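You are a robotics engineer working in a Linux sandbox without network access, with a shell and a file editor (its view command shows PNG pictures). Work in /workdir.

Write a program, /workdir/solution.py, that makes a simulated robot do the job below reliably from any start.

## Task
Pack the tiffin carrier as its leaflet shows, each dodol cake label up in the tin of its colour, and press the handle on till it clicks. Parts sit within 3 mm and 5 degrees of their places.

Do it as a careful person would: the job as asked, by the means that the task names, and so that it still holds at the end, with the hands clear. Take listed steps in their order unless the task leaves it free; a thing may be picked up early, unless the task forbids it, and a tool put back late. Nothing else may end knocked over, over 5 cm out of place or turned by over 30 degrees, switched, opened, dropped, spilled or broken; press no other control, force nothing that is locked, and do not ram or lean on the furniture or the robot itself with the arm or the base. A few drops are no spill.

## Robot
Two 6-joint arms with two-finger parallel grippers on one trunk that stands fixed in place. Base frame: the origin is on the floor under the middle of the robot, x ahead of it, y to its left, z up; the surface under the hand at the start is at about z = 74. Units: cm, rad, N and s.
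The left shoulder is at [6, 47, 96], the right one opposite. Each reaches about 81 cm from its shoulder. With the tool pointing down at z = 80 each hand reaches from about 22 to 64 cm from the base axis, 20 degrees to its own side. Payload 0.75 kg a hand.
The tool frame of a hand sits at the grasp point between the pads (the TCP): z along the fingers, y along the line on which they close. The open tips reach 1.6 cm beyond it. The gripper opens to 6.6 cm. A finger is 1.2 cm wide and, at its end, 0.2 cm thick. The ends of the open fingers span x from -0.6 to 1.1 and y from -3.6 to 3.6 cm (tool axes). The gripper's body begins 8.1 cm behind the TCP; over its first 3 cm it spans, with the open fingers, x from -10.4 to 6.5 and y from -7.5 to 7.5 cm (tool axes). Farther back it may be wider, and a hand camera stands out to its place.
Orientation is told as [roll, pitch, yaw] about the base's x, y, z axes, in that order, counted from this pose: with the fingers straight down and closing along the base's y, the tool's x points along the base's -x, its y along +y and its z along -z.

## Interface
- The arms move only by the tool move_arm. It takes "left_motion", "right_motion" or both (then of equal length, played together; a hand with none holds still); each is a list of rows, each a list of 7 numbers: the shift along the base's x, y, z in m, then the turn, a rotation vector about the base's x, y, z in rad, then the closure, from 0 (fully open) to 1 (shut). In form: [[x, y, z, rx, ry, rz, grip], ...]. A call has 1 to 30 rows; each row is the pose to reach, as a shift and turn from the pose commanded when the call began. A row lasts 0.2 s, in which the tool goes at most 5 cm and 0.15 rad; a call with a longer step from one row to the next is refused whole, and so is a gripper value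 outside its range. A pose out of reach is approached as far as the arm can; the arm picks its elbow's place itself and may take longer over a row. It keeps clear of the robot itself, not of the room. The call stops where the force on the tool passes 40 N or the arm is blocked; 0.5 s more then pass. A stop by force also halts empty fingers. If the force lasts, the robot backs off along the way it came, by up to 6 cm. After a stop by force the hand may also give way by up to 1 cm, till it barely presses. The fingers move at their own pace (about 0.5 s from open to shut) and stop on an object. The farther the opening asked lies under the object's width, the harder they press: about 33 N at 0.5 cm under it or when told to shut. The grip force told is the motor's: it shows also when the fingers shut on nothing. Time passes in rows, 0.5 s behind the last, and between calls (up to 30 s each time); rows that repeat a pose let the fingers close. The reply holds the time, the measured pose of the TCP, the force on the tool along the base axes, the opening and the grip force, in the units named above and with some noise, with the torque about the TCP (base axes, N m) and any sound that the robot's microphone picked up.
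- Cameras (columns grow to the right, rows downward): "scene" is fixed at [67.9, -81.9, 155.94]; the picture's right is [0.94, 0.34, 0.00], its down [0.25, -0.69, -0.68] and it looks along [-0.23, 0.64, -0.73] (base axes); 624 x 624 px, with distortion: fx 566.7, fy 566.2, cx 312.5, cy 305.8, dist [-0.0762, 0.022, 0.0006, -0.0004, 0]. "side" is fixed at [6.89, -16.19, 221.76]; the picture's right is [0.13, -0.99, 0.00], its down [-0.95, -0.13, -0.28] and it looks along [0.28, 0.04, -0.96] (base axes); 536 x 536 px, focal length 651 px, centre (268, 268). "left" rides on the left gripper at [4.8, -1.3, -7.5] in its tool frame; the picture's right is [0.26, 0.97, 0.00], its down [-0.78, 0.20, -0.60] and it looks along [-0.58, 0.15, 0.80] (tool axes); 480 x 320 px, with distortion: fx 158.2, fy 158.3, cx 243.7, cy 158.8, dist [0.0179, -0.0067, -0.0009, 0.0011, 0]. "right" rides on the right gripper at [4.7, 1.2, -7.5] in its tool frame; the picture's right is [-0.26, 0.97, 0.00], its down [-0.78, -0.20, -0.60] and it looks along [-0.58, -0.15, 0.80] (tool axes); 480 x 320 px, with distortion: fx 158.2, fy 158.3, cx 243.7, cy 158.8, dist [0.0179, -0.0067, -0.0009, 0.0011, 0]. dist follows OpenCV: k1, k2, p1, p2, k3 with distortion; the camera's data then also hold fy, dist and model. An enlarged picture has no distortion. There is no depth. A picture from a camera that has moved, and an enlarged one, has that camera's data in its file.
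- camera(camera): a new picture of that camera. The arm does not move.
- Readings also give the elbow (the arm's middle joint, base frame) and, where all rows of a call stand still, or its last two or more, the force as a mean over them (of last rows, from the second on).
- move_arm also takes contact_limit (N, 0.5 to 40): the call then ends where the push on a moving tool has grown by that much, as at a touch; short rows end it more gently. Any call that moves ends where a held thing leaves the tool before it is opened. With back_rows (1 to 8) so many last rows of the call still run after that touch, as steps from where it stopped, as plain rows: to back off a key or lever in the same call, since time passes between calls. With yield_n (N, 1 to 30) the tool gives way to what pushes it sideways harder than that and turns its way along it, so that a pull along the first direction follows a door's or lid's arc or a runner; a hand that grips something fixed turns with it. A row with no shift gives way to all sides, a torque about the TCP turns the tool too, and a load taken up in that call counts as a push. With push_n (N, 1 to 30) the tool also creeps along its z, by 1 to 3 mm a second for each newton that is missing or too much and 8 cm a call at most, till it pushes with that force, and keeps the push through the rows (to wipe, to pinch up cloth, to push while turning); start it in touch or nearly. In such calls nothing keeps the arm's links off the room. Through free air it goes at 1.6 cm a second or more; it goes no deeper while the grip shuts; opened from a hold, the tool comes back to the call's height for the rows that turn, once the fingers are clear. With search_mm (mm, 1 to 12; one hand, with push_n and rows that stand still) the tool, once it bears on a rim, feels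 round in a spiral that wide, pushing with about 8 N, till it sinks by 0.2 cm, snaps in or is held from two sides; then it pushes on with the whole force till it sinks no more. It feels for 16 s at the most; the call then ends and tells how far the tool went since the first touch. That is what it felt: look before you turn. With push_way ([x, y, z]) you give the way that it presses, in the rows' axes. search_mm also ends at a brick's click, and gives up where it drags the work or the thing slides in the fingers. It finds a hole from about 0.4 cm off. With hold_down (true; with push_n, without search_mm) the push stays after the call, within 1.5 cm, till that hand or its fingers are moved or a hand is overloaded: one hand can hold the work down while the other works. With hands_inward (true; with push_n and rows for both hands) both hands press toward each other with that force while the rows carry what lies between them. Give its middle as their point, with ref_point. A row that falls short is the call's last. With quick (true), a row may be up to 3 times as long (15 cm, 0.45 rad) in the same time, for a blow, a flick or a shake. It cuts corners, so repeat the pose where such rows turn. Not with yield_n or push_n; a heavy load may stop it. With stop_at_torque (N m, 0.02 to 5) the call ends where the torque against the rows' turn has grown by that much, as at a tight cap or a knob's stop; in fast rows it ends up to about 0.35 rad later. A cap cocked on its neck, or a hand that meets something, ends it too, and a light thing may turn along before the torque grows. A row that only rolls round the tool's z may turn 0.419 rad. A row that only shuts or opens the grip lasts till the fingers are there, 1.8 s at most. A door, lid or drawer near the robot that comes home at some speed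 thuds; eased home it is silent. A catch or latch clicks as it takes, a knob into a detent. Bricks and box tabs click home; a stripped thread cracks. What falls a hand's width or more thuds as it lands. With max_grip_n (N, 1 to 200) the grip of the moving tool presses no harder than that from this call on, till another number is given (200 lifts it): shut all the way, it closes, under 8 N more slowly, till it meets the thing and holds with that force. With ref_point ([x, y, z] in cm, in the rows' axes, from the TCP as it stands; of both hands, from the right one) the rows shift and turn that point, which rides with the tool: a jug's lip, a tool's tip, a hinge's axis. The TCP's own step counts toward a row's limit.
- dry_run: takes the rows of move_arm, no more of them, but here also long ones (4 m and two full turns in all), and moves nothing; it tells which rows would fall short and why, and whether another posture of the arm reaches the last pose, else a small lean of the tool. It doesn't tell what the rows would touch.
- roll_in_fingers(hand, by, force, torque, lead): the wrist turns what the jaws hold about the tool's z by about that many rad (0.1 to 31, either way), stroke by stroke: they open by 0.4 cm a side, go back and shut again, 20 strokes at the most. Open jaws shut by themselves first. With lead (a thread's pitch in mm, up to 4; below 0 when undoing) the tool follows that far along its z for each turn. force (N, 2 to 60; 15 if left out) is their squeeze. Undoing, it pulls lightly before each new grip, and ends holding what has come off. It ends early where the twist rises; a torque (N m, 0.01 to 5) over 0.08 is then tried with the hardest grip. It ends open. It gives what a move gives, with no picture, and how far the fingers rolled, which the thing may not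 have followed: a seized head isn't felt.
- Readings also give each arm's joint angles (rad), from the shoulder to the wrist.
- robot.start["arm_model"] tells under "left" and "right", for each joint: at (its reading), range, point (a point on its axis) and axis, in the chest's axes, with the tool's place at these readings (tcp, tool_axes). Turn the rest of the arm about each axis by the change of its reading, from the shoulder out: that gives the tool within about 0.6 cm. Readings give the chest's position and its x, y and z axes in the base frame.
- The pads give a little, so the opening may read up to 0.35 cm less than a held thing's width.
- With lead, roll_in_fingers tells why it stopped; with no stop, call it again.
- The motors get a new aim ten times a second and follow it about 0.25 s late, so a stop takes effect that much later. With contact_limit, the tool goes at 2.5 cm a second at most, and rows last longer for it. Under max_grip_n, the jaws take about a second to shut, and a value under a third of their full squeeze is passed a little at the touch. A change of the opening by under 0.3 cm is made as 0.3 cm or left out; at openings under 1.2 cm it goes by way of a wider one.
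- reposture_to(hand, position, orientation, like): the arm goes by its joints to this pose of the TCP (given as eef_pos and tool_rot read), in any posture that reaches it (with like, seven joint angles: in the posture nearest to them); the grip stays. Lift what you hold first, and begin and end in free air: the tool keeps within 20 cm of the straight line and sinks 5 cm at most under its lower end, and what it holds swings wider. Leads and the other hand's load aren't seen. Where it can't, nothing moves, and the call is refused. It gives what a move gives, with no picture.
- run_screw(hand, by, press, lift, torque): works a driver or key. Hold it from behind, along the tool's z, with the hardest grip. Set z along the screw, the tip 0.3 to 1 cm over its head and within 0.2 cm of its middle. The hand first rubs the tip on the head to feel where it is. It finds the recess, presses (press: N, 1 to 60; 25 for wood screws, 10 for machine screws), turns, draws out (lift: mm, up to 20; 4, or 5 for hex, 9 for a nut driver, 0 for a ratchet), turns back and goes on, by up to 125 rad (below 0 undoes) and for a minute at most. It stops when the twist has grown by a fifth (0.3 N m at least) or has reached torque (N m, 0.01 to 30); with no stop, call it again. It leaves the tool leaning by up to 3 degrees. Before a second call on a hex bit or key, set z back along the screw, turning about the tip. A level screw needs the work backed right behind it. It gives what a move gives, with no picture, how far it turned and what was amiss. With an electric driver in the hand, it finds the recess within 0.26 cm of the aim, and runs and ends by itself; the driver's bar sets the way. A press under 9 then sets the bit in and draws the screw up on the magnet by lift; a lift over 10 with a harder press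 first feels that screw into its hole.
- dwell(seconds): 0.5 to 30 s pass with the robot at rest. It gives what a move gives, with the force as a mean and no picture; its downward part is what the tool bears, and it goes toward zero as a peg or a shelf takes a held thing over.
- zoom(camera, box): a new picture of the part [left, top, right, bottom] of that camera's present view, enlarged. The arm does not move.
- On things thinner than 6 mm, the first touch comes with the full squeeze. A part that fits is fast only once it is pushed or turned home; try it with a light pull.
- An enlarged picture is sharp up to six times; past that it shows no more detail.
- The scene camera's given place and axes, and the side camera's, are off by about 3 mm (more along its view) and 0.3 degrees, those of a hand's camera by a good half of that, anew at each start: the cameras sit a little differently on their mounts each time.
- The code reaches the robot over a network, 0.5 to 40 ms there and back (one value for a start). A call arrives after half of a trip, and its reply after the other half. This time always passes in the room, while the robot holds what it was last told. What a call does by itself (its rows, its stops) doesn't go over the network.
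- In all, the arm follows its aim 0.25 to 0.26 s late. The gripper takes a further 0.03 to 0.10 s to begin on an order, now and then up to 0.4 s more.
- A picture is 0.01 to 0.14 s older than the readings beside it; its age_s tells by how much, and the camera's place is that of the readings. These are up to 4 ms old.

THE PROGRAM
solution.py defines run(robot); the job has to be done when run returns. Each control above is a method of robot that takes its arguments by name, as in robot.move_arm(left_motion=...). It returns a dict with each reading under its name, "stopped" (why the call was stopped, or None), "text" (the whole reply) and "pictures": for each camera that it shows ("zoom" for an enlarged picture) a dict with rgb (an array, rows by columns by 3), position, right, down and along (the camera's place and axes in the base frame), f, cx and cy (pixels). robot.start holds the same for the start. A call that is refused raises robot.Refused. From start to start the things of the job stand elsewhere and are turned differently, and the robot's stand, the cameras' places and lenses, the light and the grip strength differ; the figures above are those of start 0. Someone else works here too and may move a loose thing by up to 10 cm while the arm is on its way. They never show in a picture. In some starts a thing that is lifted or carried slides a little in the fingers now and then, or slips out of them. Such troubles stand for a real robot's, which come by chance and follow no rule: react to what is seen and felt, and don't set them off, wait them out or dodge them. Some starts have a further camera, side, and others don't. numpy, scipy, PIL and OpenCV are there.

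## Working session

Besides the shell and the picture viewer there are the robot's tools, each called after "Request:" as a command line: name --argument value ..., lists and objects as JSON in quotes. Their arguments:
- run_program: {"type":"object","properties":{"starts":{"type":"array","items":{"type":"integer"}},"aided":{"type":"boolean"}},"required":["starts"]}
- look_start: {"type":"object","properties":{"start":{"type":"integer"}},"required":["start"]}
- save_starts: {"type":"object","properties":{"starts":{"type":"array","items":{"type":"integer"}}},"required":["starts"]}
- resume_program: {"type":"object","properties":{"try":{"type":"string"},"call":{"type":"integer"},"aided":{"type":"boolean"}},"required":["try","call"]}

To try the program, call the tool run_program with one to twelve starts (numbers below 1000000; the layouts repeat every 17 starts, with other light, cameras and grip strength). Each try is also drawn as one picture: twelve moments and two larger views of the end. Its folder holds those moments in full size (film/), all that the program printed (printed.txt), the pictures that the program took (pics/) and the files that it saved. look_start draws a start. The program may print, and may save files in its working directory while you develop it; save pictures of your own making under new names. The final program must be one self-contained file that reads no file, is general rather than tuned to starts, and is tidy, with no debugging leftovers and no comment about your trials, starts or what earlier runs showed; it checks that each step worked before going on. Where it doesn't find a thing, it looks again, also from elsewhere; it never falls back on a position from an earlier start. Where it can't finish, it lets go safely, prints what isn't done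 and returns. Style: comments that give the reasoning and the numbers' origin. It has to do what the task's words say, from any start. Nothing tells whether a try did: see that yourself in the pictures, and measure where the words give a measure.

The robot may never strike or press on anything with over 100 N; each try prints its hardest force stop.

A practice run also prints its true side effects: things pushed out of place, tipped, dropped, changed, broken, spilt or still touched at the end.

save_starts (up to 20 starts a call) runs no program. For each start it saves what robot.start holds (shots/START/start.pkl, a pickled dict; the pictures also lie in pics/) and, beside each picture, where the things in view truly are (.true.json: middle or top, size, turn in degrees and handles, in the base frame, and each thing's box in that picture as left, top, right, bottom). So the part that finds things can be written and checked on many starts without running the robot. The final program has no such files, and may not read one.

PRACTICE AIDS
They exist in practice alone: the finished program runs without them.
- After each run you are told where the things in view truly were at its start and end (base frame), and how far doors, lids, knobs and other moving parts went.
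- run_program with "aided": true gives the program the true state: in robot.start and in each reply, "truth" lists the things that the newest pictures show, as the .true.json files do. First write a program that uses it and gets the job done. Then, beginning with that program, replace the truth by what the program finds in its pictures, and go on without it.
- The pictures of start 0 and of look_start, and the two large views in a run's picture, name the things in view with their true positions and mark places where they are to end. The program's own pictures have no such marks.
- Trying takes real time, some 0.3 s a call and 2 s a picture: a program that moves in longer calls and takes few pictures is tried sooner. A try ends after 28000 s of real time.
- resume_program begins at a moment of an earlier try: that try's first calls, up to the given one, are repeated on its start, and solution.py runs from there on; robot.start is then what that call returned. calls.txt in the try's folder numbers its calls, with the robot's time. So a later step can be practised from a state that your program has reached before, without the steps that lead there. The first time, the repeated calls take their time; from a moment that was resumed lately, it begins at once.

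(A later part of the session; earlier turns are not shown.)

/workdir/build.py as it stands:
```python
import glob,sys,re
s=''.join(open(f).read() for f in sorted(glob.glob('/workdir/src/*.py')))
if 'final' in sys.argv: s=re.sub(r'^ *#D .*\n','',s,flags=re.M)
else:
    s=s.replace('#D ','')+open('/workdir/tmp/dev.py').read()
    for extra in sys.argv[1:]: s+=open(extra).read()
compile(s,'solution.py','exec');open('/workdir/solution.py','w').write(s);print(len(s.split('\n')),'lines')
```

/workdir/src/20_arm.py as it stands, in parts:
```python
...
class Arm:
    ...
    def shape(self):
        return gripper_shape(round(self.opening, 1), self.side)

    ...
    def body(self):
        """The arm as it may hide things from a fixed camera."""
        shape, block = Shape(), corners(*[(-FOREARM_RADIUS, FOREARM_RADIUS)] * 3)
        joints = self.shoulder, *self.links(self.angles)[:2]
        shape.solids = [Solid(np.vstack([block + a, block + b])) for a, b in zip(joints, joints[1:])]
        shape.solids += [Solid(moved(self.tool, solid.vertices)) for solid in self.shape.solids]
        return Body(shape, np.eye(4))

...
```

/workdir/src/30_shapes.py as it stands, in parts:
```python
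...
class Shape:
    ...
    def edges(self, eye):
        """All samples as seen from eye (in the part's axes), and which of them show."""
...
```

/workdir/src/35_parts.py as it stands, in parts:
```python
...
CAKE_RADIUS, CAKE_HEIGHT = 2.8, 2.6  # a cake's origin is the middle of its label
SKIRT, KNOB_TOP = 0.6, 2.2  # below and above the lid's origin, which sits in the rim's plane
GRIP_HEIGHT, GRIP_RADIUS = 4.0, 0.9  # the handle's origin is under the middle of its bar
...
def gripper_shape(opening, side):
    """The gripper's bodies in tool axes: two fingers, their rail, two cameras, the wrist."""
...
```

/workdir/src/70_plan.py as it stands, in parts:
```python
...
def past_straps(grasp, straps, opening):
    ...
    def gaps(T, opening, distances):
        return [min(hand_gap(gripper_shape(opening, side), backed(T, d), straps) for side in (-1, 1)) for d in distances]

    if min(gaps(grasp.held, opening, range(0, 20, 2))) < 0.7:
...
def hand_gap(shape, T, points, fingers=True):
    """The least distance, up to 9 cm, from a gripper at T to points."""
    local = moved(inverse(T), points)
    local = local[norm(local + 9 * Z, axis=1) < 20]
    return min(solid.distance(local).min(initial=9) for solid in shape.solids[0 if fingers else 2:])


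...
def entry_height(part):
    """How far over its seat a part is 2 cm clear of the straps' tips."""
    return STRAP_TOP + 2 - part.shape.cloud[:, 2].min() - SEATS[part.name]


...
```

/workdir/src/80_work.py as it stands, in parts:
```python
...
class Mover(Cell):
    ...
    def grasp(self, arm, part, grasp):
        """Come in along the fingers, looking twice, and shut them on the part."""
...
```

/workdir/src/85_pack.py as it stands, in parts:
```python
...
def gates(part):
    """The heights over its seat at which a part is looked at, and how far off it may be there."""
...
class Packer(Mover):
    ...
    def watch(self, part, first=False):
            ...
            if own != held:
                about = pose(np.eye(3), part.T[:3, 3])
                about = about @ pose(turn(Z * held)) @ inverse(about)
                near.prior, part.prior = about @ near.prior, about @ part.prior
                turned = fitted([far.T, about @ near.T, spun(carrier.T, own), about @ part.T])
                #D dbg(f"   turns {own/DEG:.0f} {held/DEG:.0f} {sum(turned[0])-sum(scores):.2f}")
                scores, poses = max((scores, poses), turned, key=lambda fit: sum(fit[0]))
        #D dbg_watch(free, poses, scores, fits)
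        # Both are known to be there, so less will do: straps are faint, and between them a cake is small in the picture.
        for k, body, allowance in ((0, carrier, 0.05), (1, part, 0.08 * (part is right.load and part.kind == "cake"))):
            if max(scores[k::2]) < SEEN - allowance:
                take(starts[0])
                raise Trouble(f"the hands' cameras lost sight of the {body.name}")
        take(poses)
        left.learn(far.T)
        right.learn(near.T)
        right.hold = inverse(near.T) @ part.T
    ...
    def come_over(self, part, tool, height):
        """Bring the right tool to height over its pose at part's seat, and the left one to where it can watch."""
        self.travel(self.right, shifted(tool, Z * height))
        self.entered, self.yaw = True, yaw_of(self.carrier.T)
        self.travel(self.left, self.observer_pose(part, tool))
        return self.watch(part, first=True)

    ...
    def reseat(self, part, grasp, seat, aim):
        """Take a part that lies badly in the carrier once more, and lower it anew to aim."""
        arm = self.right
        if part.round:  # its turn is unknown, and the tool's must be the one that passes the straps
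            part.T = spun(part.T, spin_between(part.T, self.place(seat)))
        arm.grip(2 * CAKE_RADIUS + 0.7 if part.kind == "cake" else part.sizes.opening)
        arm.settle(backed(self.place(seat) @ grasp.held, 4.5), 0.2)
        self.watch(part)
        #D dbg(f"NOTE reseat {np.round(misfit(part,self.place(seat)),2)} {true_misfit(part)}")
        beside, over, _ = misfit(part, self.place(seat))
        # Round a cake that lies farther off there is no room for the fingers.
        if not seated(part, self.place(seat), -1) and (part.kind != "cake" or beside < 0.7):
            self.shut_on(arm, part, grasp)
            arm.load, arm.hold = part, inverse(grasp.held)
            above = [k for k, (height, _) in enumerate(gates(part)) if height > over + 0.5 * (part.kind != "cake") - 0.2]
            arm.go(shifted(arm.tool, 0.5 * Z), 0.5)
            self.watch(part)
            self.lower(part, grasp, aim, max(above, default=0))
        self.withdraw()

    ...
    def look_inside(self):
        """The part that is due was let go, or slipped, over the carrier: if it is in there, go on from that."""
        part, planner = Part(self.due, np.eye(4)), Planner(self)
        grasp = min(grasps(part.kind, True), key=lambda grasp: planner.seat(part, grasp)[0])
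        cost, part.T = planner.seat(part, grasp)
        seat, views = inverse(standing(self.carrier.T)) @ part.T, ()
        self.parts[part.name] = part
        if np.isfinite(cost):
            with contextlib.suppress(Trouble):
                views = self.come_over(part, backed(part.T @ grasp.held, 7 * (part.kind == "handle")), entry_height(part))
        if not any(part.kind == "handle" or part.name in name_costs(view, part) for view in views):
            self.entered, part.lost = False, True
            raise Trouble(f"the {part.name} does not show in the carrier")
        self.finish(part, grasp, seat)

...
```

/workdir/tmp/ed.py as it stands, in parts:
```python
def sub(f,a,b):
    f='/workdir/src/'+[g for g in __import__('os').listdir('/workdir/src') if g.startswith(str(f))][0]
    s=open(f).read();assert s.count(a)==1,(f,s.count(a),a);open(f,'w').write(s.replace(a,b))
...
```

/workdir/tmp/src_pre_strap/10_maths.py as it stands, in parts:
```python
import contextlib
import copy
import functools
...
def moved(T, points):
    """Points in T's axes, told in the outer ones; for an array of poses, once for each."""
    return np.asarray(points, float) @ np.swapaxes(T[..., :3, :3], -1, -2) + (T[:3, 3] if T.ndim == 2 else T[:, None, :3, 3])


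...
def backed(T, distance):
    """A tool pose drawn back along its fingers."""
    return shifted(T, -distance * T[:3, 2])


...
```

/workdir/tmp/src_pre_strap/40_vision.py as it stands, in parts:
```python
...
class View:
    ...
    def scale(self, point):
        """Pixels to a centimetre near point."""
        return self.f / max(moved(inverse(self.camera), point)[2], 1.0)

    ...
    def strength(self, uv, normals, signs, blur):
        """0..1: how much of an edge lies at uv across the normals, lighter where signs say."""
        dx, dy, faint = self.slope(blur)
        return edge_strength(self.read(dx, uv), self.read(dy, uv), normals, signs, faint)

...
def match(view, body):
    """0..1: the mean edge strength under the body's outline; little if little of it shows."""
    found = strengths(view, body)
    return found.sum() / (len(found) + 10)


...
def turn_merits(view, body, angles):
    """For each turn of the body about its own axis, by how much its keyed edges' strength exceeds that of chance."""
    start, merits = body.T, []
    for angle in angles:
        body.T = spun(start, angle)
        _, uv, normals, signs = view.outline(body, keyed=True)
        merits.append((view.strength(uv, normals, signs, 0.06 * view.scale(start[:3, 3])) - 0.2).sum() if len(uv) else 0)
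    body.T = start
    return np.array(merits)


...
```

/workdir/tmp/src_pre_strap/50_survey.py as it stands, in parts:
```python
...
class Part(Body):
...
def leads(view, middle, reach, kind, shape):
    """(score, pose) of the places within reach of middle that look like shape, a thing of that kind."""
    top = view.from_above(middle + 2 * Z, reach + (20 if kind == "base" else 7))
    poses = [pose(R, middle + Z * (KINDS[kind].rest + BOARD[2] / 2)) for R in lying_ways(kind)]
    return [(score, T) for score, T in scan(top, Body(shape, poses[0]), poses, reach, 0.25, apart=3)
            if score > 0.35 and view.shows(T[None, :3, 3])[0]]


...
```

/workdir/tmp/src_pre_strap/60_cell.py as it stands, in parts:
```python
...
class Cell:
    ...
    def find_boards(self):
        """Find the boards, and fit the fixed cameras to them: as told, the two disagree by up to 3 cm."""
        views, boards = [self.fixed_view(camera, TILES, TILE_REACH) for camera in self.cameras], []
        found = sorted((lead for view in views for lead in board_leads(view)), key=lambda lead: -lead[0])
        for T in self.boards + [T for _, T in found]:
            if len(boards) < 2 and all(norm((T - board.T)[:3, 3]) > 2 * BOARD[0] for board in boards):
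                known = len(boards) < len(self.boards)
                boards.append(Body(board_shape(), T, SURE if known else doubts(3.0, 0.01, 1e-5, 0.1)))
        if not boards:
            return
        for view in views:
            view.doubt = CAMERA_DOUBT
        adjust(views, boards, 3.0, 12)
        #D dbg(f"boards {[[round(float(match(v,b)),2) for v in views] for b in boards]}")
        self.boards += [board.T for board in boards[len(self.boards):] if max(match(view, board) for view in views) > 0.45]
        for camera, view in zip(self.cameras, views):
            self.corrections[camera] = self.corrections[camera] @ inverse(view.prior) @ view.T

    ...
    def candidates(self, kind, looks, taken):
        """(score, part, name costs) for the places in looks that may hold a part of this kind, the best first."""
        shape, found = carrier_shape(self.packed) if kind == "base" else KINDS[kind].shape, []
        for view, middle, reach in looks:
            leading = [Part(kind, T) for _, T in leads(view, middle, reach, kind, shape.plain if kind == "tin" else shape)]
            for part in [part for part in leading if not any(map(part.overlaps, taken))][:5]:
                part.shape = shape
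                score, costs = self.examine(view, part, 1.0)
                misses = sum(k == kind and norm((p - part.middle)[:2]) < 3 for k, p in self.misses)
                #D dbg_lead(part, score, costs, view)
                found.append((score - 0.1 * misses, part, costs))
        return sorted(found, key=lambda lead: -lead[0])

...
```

```bash
cd /workdir; sed -n 66,68p src/10_maths.py; grep -n "def strap_gaps\|return \[min(hand_gap" -B3 src/70_plan.py | head -12; cat > tmp/e1.py <<'E'
from ed import *
sub(10,'''import contextlib
''','''"""Packs the tiffin carrier in the leaflet's order and presses its handle on.

The fixed cameras find the parts by their edges. A planner chooses a site for the base where the
right hand can work over it from above, and has the left hand bring what lies beyond that hand's
reach. The arms are soft and read their own poses badly, so each grasp and each insertion is
steered by the hands' cameras: the right one looks down past its load, the left one from the side.
A step that fails raises Trouble; the hands then put down what they hold, and all is looked at anew.
"""

import contextlib
''')
sub(10,'''    return np.asarray(points, float) @ np.swapaxes(T[..., :3, :3], -1, -2) + (T[:3, 3] if T.ndim == 2 else T[:, None, :3, 3])
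''','''    origin = T[:3, 3] if T.ndim == 2 else T[:, None, :3, 3]
    return np.asarray(points, float) @ np.swapaxes(T[..., :3, :3], -1, -2) + origin
''')
sub(40,'''        merits.append((view.strength(uv, normals, signs, 0.06 * view.scale(start[:3, 3])) - 0.2).sum() if len(uv) else 0)
''','''        merits.append((view.strength(uv, normals, signs, blur) - 0.2).sum() if len(uv) else 0)
''')
sub(40,'''    start, merits = body.T, []
''','''    start, merits, blur = body.T, [], 0.06 * view.scale(body.T[:3, 3])
''')
sub(60,'''        self.boards += [board.T for board in boards[len(self.boards):] if max(match(view, board) for view in views) > 0.45]
''','''        self.boards += [board.T for board in boards[len(self.boards):]
                        if max(match(view, board) for view in views) > 0.45]
''')
sub(60,'''            leading = [Part(kind, T) for _, T in leads(view, middle, reach, kind, shape.plain if kind == "tin" else shape)]
''','''            leading = [Part(kind, T) for _, T in leads(view, middle, reach, kind, sought)]
''')
sub(60,'''        for view, middle, reach in looks:
            leading''','''        sought = shape.plain if kind == "tin" else shape
        for view, middle, reach in looks:
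            leading''')
sub(70,'''return [min(hand_gap(gripper_shape(opening, side), backed(T, d), straps) for side in (-1, 1)) for d in distances]''','''return [min(hand_gap(gripper_shape(opening, side), backed(T, d), straps) for side in (-1, 1))
            for d in distances]''')
sub(85,"# Both are known to be there, so less will do: straps are faint, and between them a cake is small in the picture.","# Both are known to be there, so less will do: straps are faint, and a cake between them looks small.")
sub(85,'''            above = [k for k, (height, _) in enumerate(gates(part)) if height > over + 0.5 * (part.kind != "cake") - 0.2]
''','''            clear = over + (-0.2 if part.kind == "cake" else 0.3)
            above = [k for k, (height, _) in enumerate(gates(part)) if height > clear]
''')
sub(85,'''            with contextlib.suppress(Trouble):
                views = self.come_over(part, backed(part.T @ grasp.held, 7 * (part.kind == "handle")), entry_height(part))
''','''            tool = backed(part.T @ grasp.held, 7 * (part.kind == "handle"))
            with contextlib.suppress(Trouble):
                views = self.come_over(part, tool, entry_height(part))
''')
sub(35,"SKIRT, KNOB_TOP = 0.6, 2.2  # below and above the lid's origin, which sits in the rim's plane","SKIRT = 0.6  # below the lid's origin, which sits in the rim's plane")
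E
cd tmp; python e1.py; cd ..; python build.py final; python tmp/tidy.py | grep -v "^?"; cat src/70_plan.py
```

```text
def moved(T, points):
    """Points in T's axes, told in the outer ones; for an array of poses, once for each."""
    return np.asarray(points, float) @ np.swapaxes(T[..., :3, :3], -1, -2) + (T[:3, 3] if T.ndim == 2 else T[:, None, :3, 3])
83-    Till the first look the tool may be 2.5 cm off, so that look is taken from where it has 3 cm.
84-    """
85-    def gaps(T, opening, distances):
86:        return [min(hand_gap(gripper_shape(opening, side), backed(T, d), straps) for side in (-1, 1)) for d in distances]
2428 lines
unused run


# ----------------------------------------------------------------------------
# Planning: grasps, places, and what to move next
# ----------------------------------------------------------------------------
# Costs are reckoned in relays: 1 is as bad as picking a part up once more.

PAD = 0.7  # the middle of the pads lies this far beyond the TCP
HOVER = 9.0  # from here a hand's camera sees all of a part, with room for it to lie 3 cm off
UPRIGHT_REACH = 56.0  # from the shoulder, for an upright tool at table height and hovering over it
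GRIP_WIDTH = (1.1, 2.1)  # the handle's grip is 1.3 to 1.8 thick, and the pads give by up to 0.35
PLATFORM_FRONT, PLATFORM_TOP = 16.5, 86.0  # as the fixed cameras show it
# approach, held: the tool's pose in the part's axes before and after the fingers shut.
# width: what the opening may then read. hover: how far back the first look is taken.
Grasp = namedtuple("Grasp", "approach held width cost hover", defaults=[HOVER])
Move = namedtuple("Move", "name arm grasp goal final cost")


def tool_axes(roll, lean=0):
    """Fingers down, rolled about the upright and leant about the closing line (degrees)."""
    return turn(Z * roll * DEG) @ DOWN @ turn(Y * lean * DEG)


def grasp_at(pad, R, width, cost, tip=np.zeros(3)):
    """The pads round the point pad. On a thin wall the tool may come in turned by the
    rotation vector tip, since the pads swing the part into line as they shut."""
    return Grasp(*(pose(Q, pad - PAD * Q[:, 2]) for Q in (turn(tip) @ R, R)), width, cost)


def wall_grasps(leans, final):
    """On a tin's wall, away from its lugs; tipped outward only, which lifts the tin's far side."""
    for where in (90, 270) if final else np.add.outer((90, 270), (-58, -45, -23, 0, 23, 45, 58)).flat:
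        for side, lean, tip in itertools.product((-90, 90), leans, (0,) if final else (0, 10, 20)):
            out = heading(where * DEG)
            yield grasp_at(WALL * out - 1.3 * math.cos(lean * DEG) * Z, tool_axes(where + side, lean),
                           (0.08, 0.9), abs(lean) / 130 + tip / 70, np.cross(Z, out) * tip * DEG)


def handle_grasps(leans, final):
    """On a handle that lies on either side: across its grip or, if only to move it, on its bar."""
    for roll, up, lean in itertools.product((0, 180), (-1, 1), leans):
        for slant in (0, 10, 20) if final else (0, -12, 12, 24):  # above 0 from the grip's side
            R = turn(X * up * (slant - 90) * DEG) @ tool_axes(roll, lean)
            # The grip's axis lies 0.95 over the table; the shut fingers end 0.1 over it, or higher.
            corner = 1.15 * abs(R[1, 1]) + 0.6 * abs(R[1, 0])
            beyond = min((0.85 - corner) / abs(R[1, 2]), 0.75)
            if beyond > 0.35:
                yield grasp_at(GRIP_HEIGHT * Z + (beyond - 0.9) * R[:, 2], R, GRIP_WIDTH,
                               abs(lean) / (260 if final else 130) + abs(slant) / 80)
        for tip in () if final else (0, 15, 30):
            yield grasp_at(np.array([0, 0.35 * up, 0.2]), turn(X * -up * math.pi / 2) @ tool_axes(roll, lean),
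                           (0.08, 0.8), 0.1 + abs(lean) / 130 + tip / 90, X * -up * tip * DEG)


def round_grasps(kind, leans, final):
    """On the lid's knob, or across a cake: high up to pack it, since the fingers widen and the tin is narrow."""
    for roll, lean in itertools.product(range(0, 360, 15), leans):
        height, width = ((1.85 - abs(lean) / 130, (1.7, 2.4)) if kind == "lid"
                         else (-0.45 if final else -0.9, (5.0, 5.9)))
        yield grasp_at(Z * height, tool_axes(roll, lean), width, abs(lean) / 130)


@functools.cache
def grasps(kind, final):
    """The ways to hold a kind of part; final ones suit putting it in the carrier.

    A leaning tool reaches up to 15 cm farther, but only an upright one passes between the straps. The
    handle is packed with a level tool, and there the lean spares the wrist a bend of over 90 degrees.
    """
    leans = (0, -14, 14, -27, 27, -38, 38, -48, 48)[:9 if not final else 7 if kind == "handle" else 1]
    found = (wall_grasps(leans, final) if kind in ("tin", "base") else
             handle_grasps(leans, final) if kind == "handle" else round_grasps(kind, leans, final))
    points, opening = KINDS[kind].shape.cloud, KINDS[kind].opening
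    if kind == "base":
        return list(filter(None, (past_straps(grasp, points[points[:, 2] > 0.5], opening) for grasp in found)))
    return [grasp for grasp in found if all(hand_gap(gripper_shape(opening, side), T, points, False) > 0.7
                                            for side in (-1, 1) for T in grasp[:2])]


def past_straps(grasp, straps, opening):
    """A grasp on the base if the gripper clears its straps all the way in and out, priced by that room.

    Till the first look the tool may be 2.5 cm off, so that look is taken from where it has 3 cm.
    """
    def gaps(T, opening, distances):
        return [min(hand_gap(gripper_shape(opening, side), backed(T, d), straps) for side in (-1, 1))
            for d in distances]

    if min(gaps(grasp.held, opening, range(0, 20, 2))) < 0.7:
        return None
    distances = np.arange(3.0, 22, 1.5)
    wide = gaps(grasp.approach, FULL_OPENING, distances)
    least = min(wide + gaps(grasp.approach, opening, range(3)))
    hover = max(d + 1.5 for d, gap in zip(distances, wide) if gap < 3 or d < HOVER)
    return grasp._replace(cost=grasp.cost + 0.3 * max(2.5 - least, 0), hover=hover) if least > 1.2 else None


def hand_gap(shape, T, points, fingers=True):
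    """The least distance, up to 9 cm, from a gripper at T to points."""
    local = moved(inverse(T), points)
    local = local[norm(local + 9 * Z, axis=1) < 20]
    return min(solid.distance(local).min(initial=9) for solid in shape.solids[0 if fingers else 2:])


def arm_gap(arm, shape, T, points):
    elbow, wrist, _ = arm.links(arm.solve(T))
    return min(hand_gap(shape, T, points), from_segment(points, elbow, wrist).min(initial=9) - FOREARM_RADIUS)


def platform_gap(points):
    """The points' least distance from the platform that the robot stands on."""
    return np.maximum(points[:, 0] - PLATFORM_FRONT, points[:, 2] - PLATFORM_TOP).min()


def by_cost(costs, most):
    """The indices of the lowest finite costs, in order."""
    finite = np.flatnonzero(np.isfinite(costs))
    return zip(*np.unravel_index(finite[np.argsort(costs.flat[finite], kind="stable")[:most]], costs.shape))


def entry_height(part):
    """How far over its seat a part is 2 cm clear of the straps' tips."""
    return STRAP_TOP + 2 - part.shape.cloud[:, 2].min() - SEATS[part.name]


def way_in(part, tool):
    """Poses that the right tool passes on its way to the pose tool, where part is seated, and away from it."""
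    return [backed(tool, 7 if part.kind == "handle" else 2)] + [
        shifted(tool, Z * height) for height in np.linspace(0, entry_height(part), 4)]


class Planner:
    """Chooses moves, on its own copy of the table.

    Where the base is set out, neither arm reaches over it with an upright tool.
    So it is first brought to a site within the right arm's reach; that arm
    packs, while the left one brings the tins over and watches from the side.
    """

    def __init__(self, cell, site=None):
        self.cell, self.left, self.right = cell, cell.left, cell.right
        self.parts = {name: copy.copy(part) for name, part in cell.parts.items()}
        self.carrier, self.begun, self.seats = self.parts["base"], bool(cell.packed), {}
        self.steps = [name for name in SEATS if name in self.parts]
        self.site = self.carrier.T[:3, 3] if site is None else site
        grid = corners(np.arange(20, 76, 1.5), np.arange(-66, 66, 1.5), [0])
        self.grid = grid[(grid[:, :2] @ cell.area[:, :2].T + cell.area[:, 2]).max(1) < -3]

    def others(self, *ignored):
        names = [part.name for part in ignored]
        return [part for part in self.parts.values() if part.name not in names]

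    def overhang(self, arm, part, Ts):
        """For an array of tool poses, how much farther out than part the gripper stands."""
        points = moved(Ts, gripper_shape(part.sizes.opening, arm.side).hull.vertices)
        return (self.cell.beyond(points).max(-1) - max(self.cell.beyond(part.points).max(), 0)).clip(0)

    def shunned(self, arm, part, Ts):
        """Tool poses within some 25 degrees of one that led to trouble cost more: a retry should differ."""
        return sum(0.4 * np.exp(-((Ts - T)[:, :3, :3] ** 2).sum((1, 2)) / 0.4)
                   for name, hand, T in self.cell.failures if name == part.name and hand is arm)

    def fits(self, arm, part, grasp, T, obstacles):
        """Whether the arm can come in to T along its fingers, clear of the table and of obstacles."""
        if not (arm.reaches(T) and arm.reaches(backed(T, grasp.hover), bend=0.1)):
            return False
        shape = gripper_shape(part.sizes.opening, arm.side)
        if any(moved(T, solid.vertices)[:, 2].min() < TABLE + BOARD[2] + 1 for solid in shape.solids[2:]):
            return False
        if min(platform_gap(moved(backed(T, d), shape.hull.vertices)) for d in (0, grasp.hover)) < 2.5:
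            return False
        for solid in finger_shape(grasp.width[0]).solids:  # a fingertip may just brush the surface
            tip = min(moved(T, solid.vertices), key=lambda p: p[2])
            if tip[2] < np.nan_to_num(self.cell.floor(tip[None], 0.3), nan=TABLE + BOARD[2]) - 0.15:
                return False
        points = np.vstack([np.zeros((0, 3))] + [other.points for other in obstacles])
        return all(arm_gap(arm, shape, backed(T, d), points) > 1.2 for d in (0, HOVER / 2, HOVER))

    def seat(self, part, grasp):
        """The cost and the pose of part in the carrier, turned to leave the gripper the most room."""
        key = part.name, part.round or id(grasp)
        if key not in self.seats:
            carrier, options = self.carrier, [(np.inf, np.eye(4))]
            home = upright(carrier.T[:3, 3] + Z * SEATS[part.name], yaw_of(carrier.T))
            straps = carrier.points[carrier.shape.cloud[:, 2] > max(SEATS[part.name] + 2, 0.5)]
            points = np.vstack([straps] + [other.points for other in self.others(part, carrier)])
            shape = gripper_shape(part.sizes.opening, self.right.side)
            towards = unit((self.left.shoulder - home[:3, 3]) * [1, 1, 0])
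            for yaw in range(0, 360, 6 if part.round else 180):
                tool = home @ pose(turn(Z * yaw * DEG)) @ grasp.held
                way = way_in(part, tool)
                if all(self.right.reaches(T) for T in way):
                    gap = min(arm_gap(self.right, shape, T, points) for T in way)
                    in_view = max(0, (backed(tool, 10) - home)[:3, 3] @ towards)
                    if gap > 0.4:
                        options.append((self.right.effort(tool) + max(0, 1.8 - gap) + 0.1 * in_view, tool))
            self.seats[key] = min(options, key=lambda option: option[0])
        cost, tool = self.seats[key]
        return cost, tool @ inverse(grasp.held)

    def direct(self, part, T, ignored=()):
        """The move that takes part from T straight into the carrier, if there is one."""
        table = grasps(part.kind, True)
        Ts = T @ np.array([grasp.approach for grasp in table])
        costs = self.right.effort(Ts) + self.shunned(self.right, part, Ts)
        costs += [grasp.cost + self.seat(part, grasp)[0] for grasp in table]
        costs[self.overhang(self.right, Part(part.name, T), Ts) > 0.5] = np.inf
        for k, in by_cost(costs, len(table)):
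            if self.fits(self.right, part, table[k], Ts[k], self.others(part, *ignored)):
                return Move(part.name, self.right, table[k], self.seat(part, table[k])[1], True, 0)
        return None

    def hampers(self, site, p, kind):
        """Whether a carrier at site is in the right arm's way to a part at p.

        The gripper's body spans up to 8 cm, and the forearm is lower than the straps for 22 cm.
        """
        p, site = p * [1, 1, 0], site * [1, 1, 0]
        elbow = p + 22 * unit((self.right.shoulder - p) * [1, 1, 0])
        return from_segment(site, p, elbow) < (16 if kind == "tin" else 13)

    def places(self, part, costs, yaws, kept):
        """Poses for part at the grid's points, their costs, and where each other part is in the way.

        costs and yaws are told for each point; the parts in kept may not be moved aside.
        """
        finite = np.isfinite(costs)
        yaws = np.broadcast_to(yaws, (len(costs), np.shape(yaws)[-1]))[finite]
        spots, costs = (np.repeat(k[finite], yaws.shape[1], 0) for k in (self.grid, costs))
        Ts = upright(spots, yaws.ravel()) @ part.flat(np.zeros(3), 0)
        floors = self.cell.floor(moved(Ts, part.footprint), 0.9)
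        costs = costs + 0.5 * np.isnan(floors)  # set on a board's edge, a part tips a little
        Ts[:, 2, 3] += np.nan_to_num(floors, nan=TABLE + BOARD[2])
        discs, blocked = moved(Ts, part.discs)[:, :, None, :2], {}
        for other in self.others(part):
            gap = (norm(discs - moved(other.T, other.discs)[:, :2], axis=-1).min((1, 2))
                   - part.sizes.span - other.sizes.span)
            blocked[other] = gap < 2.0
            price = np.inf if other in kept or other is self.carrier else 1.3
            costs = costs + 0.3 * np.exp(-gap.clip(0) / 3) + np.where(blocked[other], price, 0)
        return Ts, costs, blocked

    def spots(self, part, costs, kept):
        if part is not self.carrier:
            costs = np.where(self.hampers(self.site, self.grid, part.kind), np.inf, costs)
        return self.places(part, costs, np.arange(0, 360, 15) * DEG, kept)

    def nearer(self, part, kept):
        """Places from which the right arm can take part with an upright tool."""
        right = self.right.distance(self.grid)
        reach = UPRIGHT_REACH + (WALL if part.kind in ("tin", "base") else 1)
        costs = np.where((right < reach) & (right > 28), 0.03 * (right - 52).clip(0), np.inf)
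        return self.spots(part, costs, kept)

    def aside(self, part, kept, reserved):
        """Places away from the points reserved; best where the right arm alone reaches them."""
        right, left = self.right.distance(self.grid), self.left.distance(self.grid)
        costs = (1.0 * (right > UPRIGHT_REACH - 1) + 0.7 * ((left < 70) & (right < UPRIGHT_REACH + 12))
                 + 0.004 * norm((self.grid - part.middle)[:, :2], axis=1))
        room = part.sizes.span + np.ptp(part.discs[:, 0]) / 2 + 10  # 10: any other part's half length and a gap
        nearest = np.minimum(left, right)
        apart = norm((self.grid[:, None] - reserved)[..., :2], axis=-1).min(1)
        costs[(nearest > UPRIGHT_REACH + 4) | (nearest < 28) | (apart < room)] = np.inf
        return self.spots(part, costs, kept)

    def holds(self, arm, part):
        """(arm, grasp, cost) with which the arm can pick part up: the cheapest six of each lean."""
        table, found = grasps(part.kind, False), {}
        Ts = part.T @ np.array([grasp.approach for grasp in table])
        costs = arm.effort(Ts) + 0.15 * self.overhang(arm, part, Ts) + self.shunned(arm, part, Ts)
        costs += [grasp.cost for grasp in table]
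        for k, in by_cost(costs, len(table)):
            alike = found.setdefault(round(math.asin(abs(Ts[k, 2, 0])) / (12 * DEG)), [])
            if len(alike) < 6 and self.fits(arm, part, table[k], Ts[k], self.others(part)):
                alike.append((arm, table[k], costs[k]))
        return sum(found.values(), [])

    def relay(self, part, places, useful=None):
        """The cheapest move of part to one of places, and the parts that are in its way there."""
        holds = [hold for arm in self.cell.arms for hold in self.holds(arm, part)]
        (Ts, costs, blocked), useless = places, set()
        open_places, = np.nonzero(np.isfinite(costs))
        table = np.full((len(holds), len(Ts)), np.inf)
        for row, (arm, grasp, cost) in zip(table, holds):
            row[open_places] = cost + costs[open_places] + arm.effort(Ts[open_places] @ grasp.held)
        for h, k in by_cost(table, 3000):
            (arm, grasp, cost), blockers = holds[h], [other for other in blocked if blocked[other][k]]
            if k not in useless and self.fits(arm, part, grasp, Ts[k] @ grasp.held, self.others(part, *blockers)):
                if useful is None or useful(part, Ts[k], blockers):
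                    return Move(part.name, arm, grasp, Ts[k], False, 1 + cost), blockers
                useless.add(k)
        return None, []

    def way(self, part, reserved=(), useful=None):
        """The move that brings part nearer or, with points reserved, out of their way.

        If something lies on its best place, the move that clears that comes first.
        """
        kept = self.others() if len(reserved) > 1 else []
        while True:
            places = self.aside(part, kept, reserved) if reserved else self.nearer(part, kept)
            move, blockers = self.relay(part, places, useful)
            if not blockers:
                return move
            clearing = [self.way(other, [*reserved, move.goal[:3, 3]]) for other in blockers]
            if all(clearing):
                return clearing[0]
            kept += [other for other, way in zip(blockers, clearing) if not way]

    def best_yaw(self, p):
        """The straps stand side by side as seen from the left arm."""
        return bearing(self.left.shoulder - p) + math.pi / 2

    def site_costs(self, p, slack):
        """For the carrier at points p. The right arm must reach over its straps, the left
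        one must come near enough to watch, and there must be room for a tin where both reach."""
        shared = self.grid[(self.right.distance(self.grid) < UPRIGHT_REACH + 3) & (self.left.distance(self.grid) < 68)]
        room = (~self.hampers(p[:, None], shared, "tin")).sum(1)
        right, left = self.right.distance(p), self.left.distance(p)
        return np.where((right > 37 - slack) & (right < 50.5 + slack) & (left < 95 + slack) & (room > 6 - 3 * slack),
                        0.01 * np.abs(right - 45) + 0.04 * (left - 82).clip(0) + np.exp(-room / 20), np.inf)

    @property
    def sited(self):
        """Whether the carrier stands fit for packing; once packing has begun it is left where it is."""
        T, p = self.carrier.T, self.carrier.T[:3, 3]
        return self.begun or bool(
            tilt_of(T) < 2.5 * DEG and np.isfinite(self.site_costs(p[None], 2.0)[0])
            and abs(wrap(yaw_of(T) - self.best_yaw(p), math.pi)) < 30 * DEG
            and not any(self.hampers(p, other.middle, other.kind) for other in self.others(self.carrier)
                        if norm((p - self.site)[:2]) > 3))

    def next_move(self):
        if self.sited:
            self.site, part = self.carrier.T[:3, 3], self.parts[self.steps[0]]
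            return self.direct(part, part.T) or self.way(part, useful=self.direct)
        here = np.where(norm((self.grid - self.site)[:, :2], axis=1) < 1, 0, np.inf)
        places = self.places(self.carrier, here, self.best_yaw(self.site) + DEG * np.r_[-18:19:9, 162:199:9], [])
        blockers = [other for other, where in places[2].items()
                    if where.all() or self.hampers(self.site, other.middle, other.kind)]
        if blockers:
            return next(filter(None, (self.way(other, [self.site]) for other in blockers)), None)
        move, blockers = self.relay(self.carrier, places)
        return move if move and not blockers else self.way(self.carrier)

    def make_room(self):
        """When there is no move for the part that is due: its neighbours go aside, or else it comes nearer."""
        part = self.parts[self.steps[0]] if self.sited else self.carrier
        near = sorted(self.others(part, self.carrier), key=lambda other: norm(other.middle - part.middle))
        moves = (self.way(other, [part.middle]) for other in near if norm(other.middle - part.middle) < 16)
        return next(filter(None, moves), None) or self.way(part)

    def rehearse(self, most):
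        """The cost of all that is left to do; infinite if it gets stuck or comes to more than most."""
        cost = 0
        while self.steps:
            move = self.next_move()
            if move is None or cost + move.cost > most:
                return np.inf
            cost += move.cost
            self.parts[move.name].T, self.seats = move.goal, {}
            if move.final:
                self.begun = True
                del self.parts[self.steps.pop(0)]
        return cost

    def choose_site(self):
        """The level site, of those that look best and lie 4 cm apart, whose rehearsal costs least."""
        costs = self.site_costs(self.grid, 0)
        costs[np.isnan(self.cell.floor(self.grid[:, None] + circle(RIM, 0), 0.9))] = np.inf
        looks = costs + sum(1.0 * self.hampers(self.grid, part.middle, part.kind) for part in self.others(self.carrier))
        best, site = 2 * len(self.parts), None  # more than two relays for each part is going in circles
        for _ in range(20):
            k = looks.argmin()
            if looks[k] + 3 < best:  # the base and two tins at least have to be brought
                cost = costs[k] + Planner(self.cell, self.grid[k]).rehearse(best - costs[k])
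                best, site = (cost, self.grid[k]) if cost < best else (best, site)
            looks[norm(self.grid - self.grid[k], axis=1) < 4] = np.inf
        return site
```

```bash
cd /workdir; sed -i 's/^            for d in distances\]$/                for d in distances]/' src/70_plan.py; python build.py final; rm -rf tmp/src_025; cp -r src tmp/src_025; python -c "
import importlib.util as u;s=u.spec_from_file_location('s','solution.py');m=u.module_from_spec(s);s.loader.exec_module(m);print(len(m.POKES))"; df -h /workdir | tail -1
```

```text
2428 lines
13
/dev/vda        252G  6.6G   75G   9% /
```

Request:
run_program --starts '[7000,7001,7002,7003,7004,7005,7006,7007]'

```text
start 7000: the program ran to its end; ended at 1203 s after 744 calls; force stops 0; side effects: none; picture: runs/025_start7000/film.png
truly, at the start (base frame, cm): green tiffin tin middle [48.9, 3.6, 83.9], turned -96.0 degrees; green dodol cake middle [72.8, -24.6, 75.3], turned 87.0 degrees; yellow tiffin tin middle [60.8, 37.9, 77.0], turned -34.0 degrees; yellow dodol cake middle [50.1, -16.7, 76.1], turned -43.0 degrees; red tiffin tin middle [40.7, 40.2, 77.0], turned -86.0 degrees; red dodol cake middle [38.0, -25.7, 76.1], turned -95.0 degrees; purple tiffin tin middle [39.1, 19.4, 77.0], turned -153.0 degrees; purple dodol cake middle [32.8, -4.6, 75.3], turned 126.0 degrees; tiffin lid middle [40.8, -41.1, 76.0], turned 104.0 degrees; tiffin handle middle [63.1, -6.2, 75.0], turned 31.0 degrees; tiffin tin board middle [47.0, 30.7, 74.4], turned -96.0 degrees; stirrer pan middle [68.0, -56.5, 77.6], turned -90.0 degrees; tiffin cake board middle [45.9, -27.6, 74.4], turned -93.0 degrees
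truly, at the end (base frame, cm): green tiffin tin middle [51.4, -31.1, 84.7], turned -132.0 degrees; green dodol cake middle [51.5, -31.1, 76.5], turned -20.0 degrees; yellow tiffin tin middle [51.3, -31.1, 81.0], turned 48.0 degrees; yellow dodol cake middle [51.3, -31.1, 80.5], turned -62.0 degrees; red tiffin tin middle [51.4, -31.1, 85.0], turned 48.0 degrees; red dodol cake middle [51.5, -31.1, 84.5], turned -104.0 degrees; purple tiffin tin middle [51.4, -31.1, 89.0], turned -132.0 degrees; purple dodol cake middle [51.5, -31.1, 88.5], turned 84.0 degrees; tiffin lid middle [51.4, -31.1, 92.0], turned 110.0 degrees; tiffin handle middle [51.4, -31.1, 95.9], turned 48.0 degrees
Packed the green cake.
Packed the yellow tin.
Packed the yellow cake.
Packed the red tin.
Packed the red cake.
Packed the purple tin.
Packed the purple cake.
Packed the lid.
Packed the handle.

start 7001: the program ran to its end; ended at 1156 s after 665 calls; force stops 0; side effects: none; picture: runs/025_start7001/film.png
truly, at the start (base frame, cm): green tiffin tin middle [50.7, -0.2, 83.9], turned -98.0 degrees; green dodol cake middle [45.1, -53.5, 75.3], turned 136.0 degrees; yellow tiffin tin middle [59.7, 39.2, 77.0], turned 136.0 degrees; yellow dodol cake middle [60.9, -16.8, 75.8], turned 19.0 degrees; red tiffin tin middle [41.7, 33.1, 77.0], turned -133.0 degrees; red dodol cake middle [48.4, -39.9, 76.1], turned 5.0 degrees; purple tiffin tin middle [46.4, 15.7, 77.0], turned -66.0 degrees; purple dodol cake middle [33.9, -16.4, 75.8], turned 115.0 degrees; tiffin lid middle [61.0, -36.3, 76.2], turned -63.0 degrees; tiffin handle middle [46.5, -12.0, 75.0], turned -174.0 degrees; tiffin cake board middle [46.5, -30.7, 74.4], turned -91.0 degrees; tiffin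 tin board middle [47.4, 26.8, 74.4], turned -87.0 degrees
truly, at the end (base frame, cm): green tiffin tin middle [51.0, -25.4, 84.7], turned -140.0 degrees; green dodol cake middle [50.9, -25.5, 76.5], turned 93.0 degrees; yellow tiffin tin middle [51.0, -25.5, 81.0], turned 40.0 degrees; yellow dodol cake middle [51.0, -25.6, 80.5], turned -8.0 degrees; red tiffin tin middle [50.9, -25.5, 85.0], turned -140.0 degrees; red dodol cake middle [50.9, -25.4, 84.5], turned 1.0 degrees; purple tiffin tin middle [50.9, -25.5, 89.0], turned -139.0 degrees; purple dodol cake middle [50.9, -25.5, 88.5], turned 98.0 degrees; tiffin lid middle [50.8, -25.4, 92.0], turned -3.0 degrees; tiffin handle middle [51.0, -25.4, 95.9], turned -140.0 degrees
Setback: the right hand's camera does not show the green cake where it was.
Packed the green cake.
Packed the yellow tin.
Packed the yellow cake.
Packed the red tin.
Packed the red cake.
Packed the purple tin.
Packed the purple cake.
Packed the lid.
Packed the handle.

start 7002: the program ran to its end; ended at 1599 s after 1138 calls; force stops 0; side effects: none; picture: runs/025_start7002/film.png
truly, at the start (base frame, cm): green tiffin tin middle [45.3, -5.1, 83.9], turned -103.0 degrees; green dodol cake middle [28.3, -37.8, 76.0], turned -89.0 degrees; yellow tiffin tin middle [67.4, 26.2, 76.2], turned -18.0 degrees; yellow dodol cake middle [57.4, -0.9, 75.3], turned 104.0 degrees; red tiffin tin middle [32.7, 31.7, 77.0], turned -14.0 degrees; red dodol cake middle [30.4, -4.2, 75.3], turned -177.0 degrees; purple tiffin tin middle [39.2, 16.2, 77.0], turned 150.0 degrees; purple dodol cake middle [31.1, -51.9, 75.9], turned 38.0 degrees; tiffin lid middle [43.5, -44.7, 76.2], turned -89.0 degrees; tiffin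 handle middle [50.8, -26.0, 75.8], turned 88.0 degrees; tiffin tin board middle [43.6, 23.3, 74.4], turned -89.0 degrees; tiffin cake board middle [43.7, -38.0, 74.4], turned -88.0 degrees
truly, at the end (base frame, cm): green tiffin tin middle [42.0, -31.5, 84.7], turned -170.0 degrees; green dodol cake middle [42.0, -31.6, 76.5], turned -113.0 degrees; yellow tiffin tin middle [41.9, -31.6, 81.0], turned -170.0 degrees; yellow dodol cake middle [42.0, -31.6, 80.5], turned 81.0 degrees; red tiffin tin middle [41.9, -31.6, 85.0], turned -170.0 degrees; red dodol cake middle [41.8, -31.6, 84.5], turned 105.0 degrees; purple tiffin tin middle [41.9, -31.6, 89.0], turned 11.0 degrees; purple dodol cake middle [30.9, -52.2, 75.9], turned 39.0 degrees; tiffin lid middle [43.3, -44.8, 76.2], turned -89.0 degrees; tiffin handle middle [56.0, -46.4, 75.8], turned 76.0 degrees; tiffin tin board middle [43.6, 23.3, 74.4], turned -89.0 degrees
Packed the green cake.
Packed the yellow tin.
Setback: the right arm stopped in row 6 (right hand): the held thing left the tool; the commanded pose is now the measured one.
Packed the yellow cake.
Packed the red tin.
Packed the red cake.
Setback: the right hand's camera does not show the purple tin where it was.
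Packed the purple tin.
Setback: the right hand's camera does not show the purple cake where it was.
Setback: no camera shows the purple cake on the table.
Setback: the purple cake does not show in the carrier.
Setback: no camera shows the purple cake on the table.
Setback: the purple cake does not show in the carrier.
Setback: no camera shows the purple cake on the table.
Setback: the purple cake does not show in the carrier.
Setback: no camera shows the purple cake on the table.
Setback: the purple cake does not show in the carrier.
Setback: no camera shows the purple cake on the table.
Setback: the purple cake does not show in the carrier.
Setback: no camera shows the purple cake on the table.
Setback: the purple cake does not show in the carrier.
Setback: no camera shows the purple cake on the table.
Setback: the purple cake does not show in the carrier.
Setback: no camera shows the purple cake on the table.
Setback: the purple cake does not show in the carrier.
Setback: no camera shows the purple cake on the table.
Setback: the purple cake does not show in the carrier.
Setback: no camera shows the purple cake on the table.
Not done: the purple cake is not packed.
Not done: the lid is not packed.
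Not done: the handle is not packed.

start 7003: the program ran to its end; ended at 1030 s after 608 calls; force stops 0; side effects: none; picture: runs/025_start7003/film.png
truly, at the start (base frame, cm): green tiffin tin middle [49.8, -7.9, 83.9], turned -104.0 degrees; green dodol cake middle [33.5, -48.3, 76.1], turned 51.0 degrees; yellow tiffin tin middle [72.1, 28.9, 76.2], turned -158.0 degrees; yellow dodol cake middle [32.6, -18.0, 75.3], turned 146.0 degrees; red tiffin tin middle [35.1, 33.8, 77.0], turned 178.0 degrees; red dodol cake middle [35.6, -33.4, 76.1], turned -38.0 degrees; purple tiffin tin middle [44.3, 8.0, 76.9], turned -168.0 degrees; purple dodol cake middle [54.4, -22.2, 75.8], turned -134.0 degrees; tiffin lid middle [46.8, -41.0, 76.2], turned -90.0 degrees; tiffin handle middle [63.1, -34.8, 75.7], turned -153.0 degrees; tiffin tin board middle [45.1, 22.0, 74.4], turned -82.0 degrees; tiffin cake board middle [47.3, -36.5, 74.4], turned -90.0 degrees
truly, at the end (base frame, cm): green tiffin tin middle [46.9, -17.9, 83.9], turned -128.0 degrees; green dodol cake middle [47.0, -17.8, 75.7], turned 64.0 degrees; yellow tiffin tin middle [46.8, -17.8, 80.2], turned 52.0 degrees; yellow dodol cake middle [46.9, -17.9, 79.7], turned 117.0 degrees; red tiffin tin middle [46.8, -17.9, 84.2], turned 52.0 degrees; red dodol cake middle [46.8, -17.9, 83.7], turned -48.0 degrees; purple tiffin tin middle [46.9, -17.9, 88.2], turned -127.0 degrees; purple dodol cake middle [46.9, -17.9, 87.7], turned -157.0 degrees; tiffin lid middle [46.8, -17.9, 91.2], turned -72.0 degrees; tiffin handle middle [46.9, -17.9, 95.1], turned -127.0 degrees
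Packed the green cake.
Packed the yellow tin.
Packed the yellow cake.
Packed the red tin.
Packed the red cake.
Packed the purple tin.
Packed the purple cake.
Packed the lid.
Packed the handle.

start 7004: the program ran to its end; ended at 1018 s after 582 calls; force stops 0; side effects: none; picture: runs/025_start7004/film.png
truly, at the start (base frame, cm): green tiffin tin middle [49.0, -6.4, 83.9], turned -102.0 degrees; green dodol cake middle [34.4, -56.9, 75.3], turned -117.0 degrees; yellow tiffin tin middle [58.6, 31.9, 77.0], turned 132.0 degrees; yellow dodol cake middle [34.8, -6.7, 75.3], turned -144.0 degrees; red tiffin tin middle [58.4, 15.0, 77.0], turned 107.0 degrees; red dodol cake middle [30.1, -36.4, 75.8], turned -3.0 degrees; purple tiffin tin middle [38.8, 7.4, 76.8], turned 2.0 degrees; purple dodol cake middle [50.2, -24.6, 76.1], turned -99.0 degrees; tiffin lid middle [45.3, -49.2, 76.0], turned -179.0 degrees; tiffin handle middle [35.4, -18.3, 75.0], turned -2.0 degrees; tiffin tin board middle [44.4, 22.4, 74.4], turned -91.0 degrees; tiffin cake board middle [46.5, -35.7, 74.4], turned -92.0 degrees
truly, at the end (base frame, cm): green tiffin tin middle [48.1, -29.9, 84.7], turned -147.0 degrees; green dodol cake middle [48.2, -29.9, 76.5], turned -104.0 degrees; yellow tiffin tin middle [48.1, -29.9, 81.0], turned 33.0 degrees; yellow dodol cake middle [48.1, -29.9, 80.5], turned 147.0 degrees; red tiffin tin middle [48.1, -29.9, 85.0], turned 34.0 degrees; red dodol cake middle [48.2, -29.9, 84.5], turned -29.0 degrees; purple tiffin tin middle [48.1, -29.8, 89.0], turned 33.0 degrees; purple dodol cake middle [48.2, -29.7, 88.5], turned -107.0 degrees; tiffin lid middle [48.1, -29.8, 92.0], turned -136.0 degrees; tiffin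 handle middle [48.1, -29.9, 95.9], turned 33.0 degrees
Packed the green cake.
Packed the yellow tin.
Packed the yellow cake.
Packed the red tin.
Packed the red cake.
Packed the purple tin.
Packed the purple cake.
Packed the lid.
Packed the handle.

start 7005: the program ran to its end; ended at 1262 s after 758 calls; force stops 0; side effects: none; picture: runs/025_start7005/film.png
truly, at the start (base frame, cm): green tiffin tin middle [44.5, -2.0, 83.9], turned -90.0 degrees; green dodol cake middle [28.6, -43.6, 76.1], turned -33.0 degrees; yellow tiffin tin middle [55.0, 35.6, 77.0], turned -178.0 degrees; yellow dodol cake middle [29.7, -7.7, 75.3], turned 176.0 degrees; red tiffin tin middle [37.4, 34.5, 77.0], turned -8.0 degrees; red dodol cake middle [44.1, -22.1, 76.1], turned -77.0 degrees; purple tiffin tin middle [53.9, 16.3, 77.0], turned -149.0 degrees; purple dodol cake middle [30.0, 2.1, 75.3], turned -23.0 degrees; tiffin lid middle [51.6, -37.4, 76.2], turned -166.0 degrees; tiffin handle middle [56.8, -10.3, 75.0], turned 127.0 degrees; tiffin tin board middle [44.1, 25.6, 74.4], turned -89.0 degrees; tiffin cake board middle [41.6, -32.0, 74.4], turned -90.0 degrees; blue syrup pan middle [64.0, 58.0, 77.7], turned 0.0 degrees
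truly, at the end (base frame, cm): green tiffin tin middle [43.7, -38.0, 84.7], turned -145.0 degrees; green dodol cake middle [43.8, -38.1, 76.5], turned -21.0 degrees; yellow tiffin tin middle [43.7, -38.1, 81.0], turned -145.0 degrees; yellow dodol cake middle [43.8, -38.0, 80.5], turned 174.0 degrees; red tiffin tin middle [43.7, -38.1, 85.0], turned -145.0 degrees; red dodol cake middle [43.7, -38.1, 84.5], turned -105.0 degrees; purple tiffin tin middle [43.7, -38.0, 89.0], turned -145.0 degrees; purple dodol cake middle [43.7, -38.1, 88.5], turned -73.0 degrees; tiffin lid middle [43.7, -38.1, 92.0], turned 85.0 degrees; tiffin handle middle [43.7, -38.0, 95.9], turned 35.0 degrees
Setback: the right arm stopped in row 6 (right hand): the held thing left the tool; the commanded pose is now the measured one.
Setback: the right hand's camera does not show the lid where it was.
Packed the green cake.
Packed the yellow tin.
Setback: the right arm stopped in row 8 (right hand): the held thing left the tool; the commanded pose is now the measured one.
Packed the yellow cake.
Packed the red tin.
Packed the red cake.
Packed the purple tin.
Packed the purple cake.
Packed the lid.
Packed the handle.

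start 7006: the program ran to its end; ended at 1319 s after 751 calls; force stops 0; side effects: none; picture: runs/025_start7006/film.png
truly, at the start (base frame, cm): green tiffin tin middle [55.6, -7.6, 83.9], turned -77.0 degrees; green dodol cake middle [39.0, -52.8, 75.8], turned 112.0 degrees; yellow tiffin tin middle [56.5, 32.1, 77.0], turned -90.0 degrees; yellow dodol cake middle [54.2, -19.3, 75.3], turned -12.0 degrees; red tiffin tin middle [40.8, 28.9, 77.0], turned 87.0 degrees; red dodol cake middle [62.8, -35.9, 76.1], turned 15.0 degrees; purple tiffin tin middle [40.6, 2.3, 76.2], turned -11.0 degrees; purple dodol cake middle [40.1, -40.8, 76.1], turned 96.0 degrees; tiffin lid middle [52.1, -52.1, 76.0], turned -167.0 degrees; tiffin handle middle [42.4, -15.6, 75.0], turned -87.0 degrees; tiffin cake board middle [50.6, -38.0, 74.4], turned -86.0 degrees; tiffin tin board middle [53.1, 24.0, 74.4], turned -90.0 degrees
truly, at the end (base frame, cm): green tiffin tin middle [54.5, -34.3, 84.7], turned -169.0 degrees; green dodol cake middle [54.5, -34.3, 76.5], turned 39.0 degrees; yellow tiffin tin middle [54.5, -34.4, 81.0], turned 11.0 degrees; yellow dodol cake middle [54.6, -34.3, 80.5], turned -62.0 degrees; red tiffin tin middle [54.5, -34.3, 85.0], turned -168.0 degrees; red dodol cake middle [54.4, -34.2, 84.5], turned -17.0 degrees; purple tiffin tin middle [54.6, -34.3, 89.0], turned 12.0 degrees; purple dodol cake middle [54.6, -34.3, 88.5], turned 115.0 degrees; tiffin lid middle [54.6, -34.3, 92.0], turned -139.0 degrees; tiffin handle middle [54.5, -34.3, 95.9], turned -169.0 degrees
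Setback: the right arm stopped in row 15 (right hand): the held thing left the tool; the commanded pose is now the measured one.
Packed the green cake.
Packed the yellow tin.
Packed the yellow cake.
Packed the red tin.
Packed the red cake.
Packed the purple tin.
Packed the purple cake.
Packed the lid.
Packed the handle.

start 7007: the program ran to its end; ended at 1307 s after 796 calls; force stops 0; side effects: none; picture: runs/025_start7007/film.png
truly, at the start (base frame, cm): green tiffin tin middle [52.1, 2.9, 83.9], turned -106.0 degrees; green dodol cake middle [37.3, -41.7, 75.7], turned 145.0 degrees; yellow tiffin tin middle [60.5, 41.7, 77.0], turned -44.0 degrees; yellow dodol cake middle [34.9, -6.5, 75.3], turned -146.0 degrees; red tiffin tin middle [41.9, 45.3, 76.8], turned -179.0 degrees; red dodol cake middle [35.5, -31.6, 76.1], turned -28.0 degrees; purple tiffin tin middle [35.7, 4.9, 76.2], turned -179.0 degrees; purple dodol cake middle [63.1, -34.7, 76.0], turned -76.0 degrees; tiffin lid middle [50.9, -39.1, 76.2], turned 88.0 degrees; tiffin handle middle [60.2, -22.1, 75.8], turned -31.0 degrees; tiffin cake board middle [47.9, -27.3, 74.4], turned -92.0 degrees; tiffin tin board middle [48.2, 30.2, 74.4], turned -91.0 degrees
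truly, at the end (base frame, cm): green tiffin tin middle [49.8, -22.8, 84.7], turned -140.0 degrees; green dodol cake middle [49.9, -22.8, 76.5], turned 1.0 degrees; yellow tiffin tin middle [49.9, -22.9, 81.0], turned -140.0 degrees; yellow dodol cake middle [49.9, -23.0, 80.5], turned 157.0 degrees; red tiffin tin middle [49.8, -22.8, 85.0], turned 40.0 degrees; red dodol cake middle [49.8, -22.8, 84.5], turned -16.0 degrees; purple tiffin tin middle [49.8, -22.7, 89.0], turned -139.0 degrees; purple dodol cake middle [49.8, -22.8, 88.5], turned -54.0 degrees; tiffin lid middle [49.9, -22.8, 92.0], turned 103.0 degrees; tiffin handle middle [49.8, -22.8, 95.9], turned 40.0 degrees
Packed the green cake.
Packed the yellow tin.
Packed the yellow cake.
Packed the red tin.
Packed the red cake.
Packed the purple tin.
Packed the purple cake.
Packed the lid.
Packed the handle.
```

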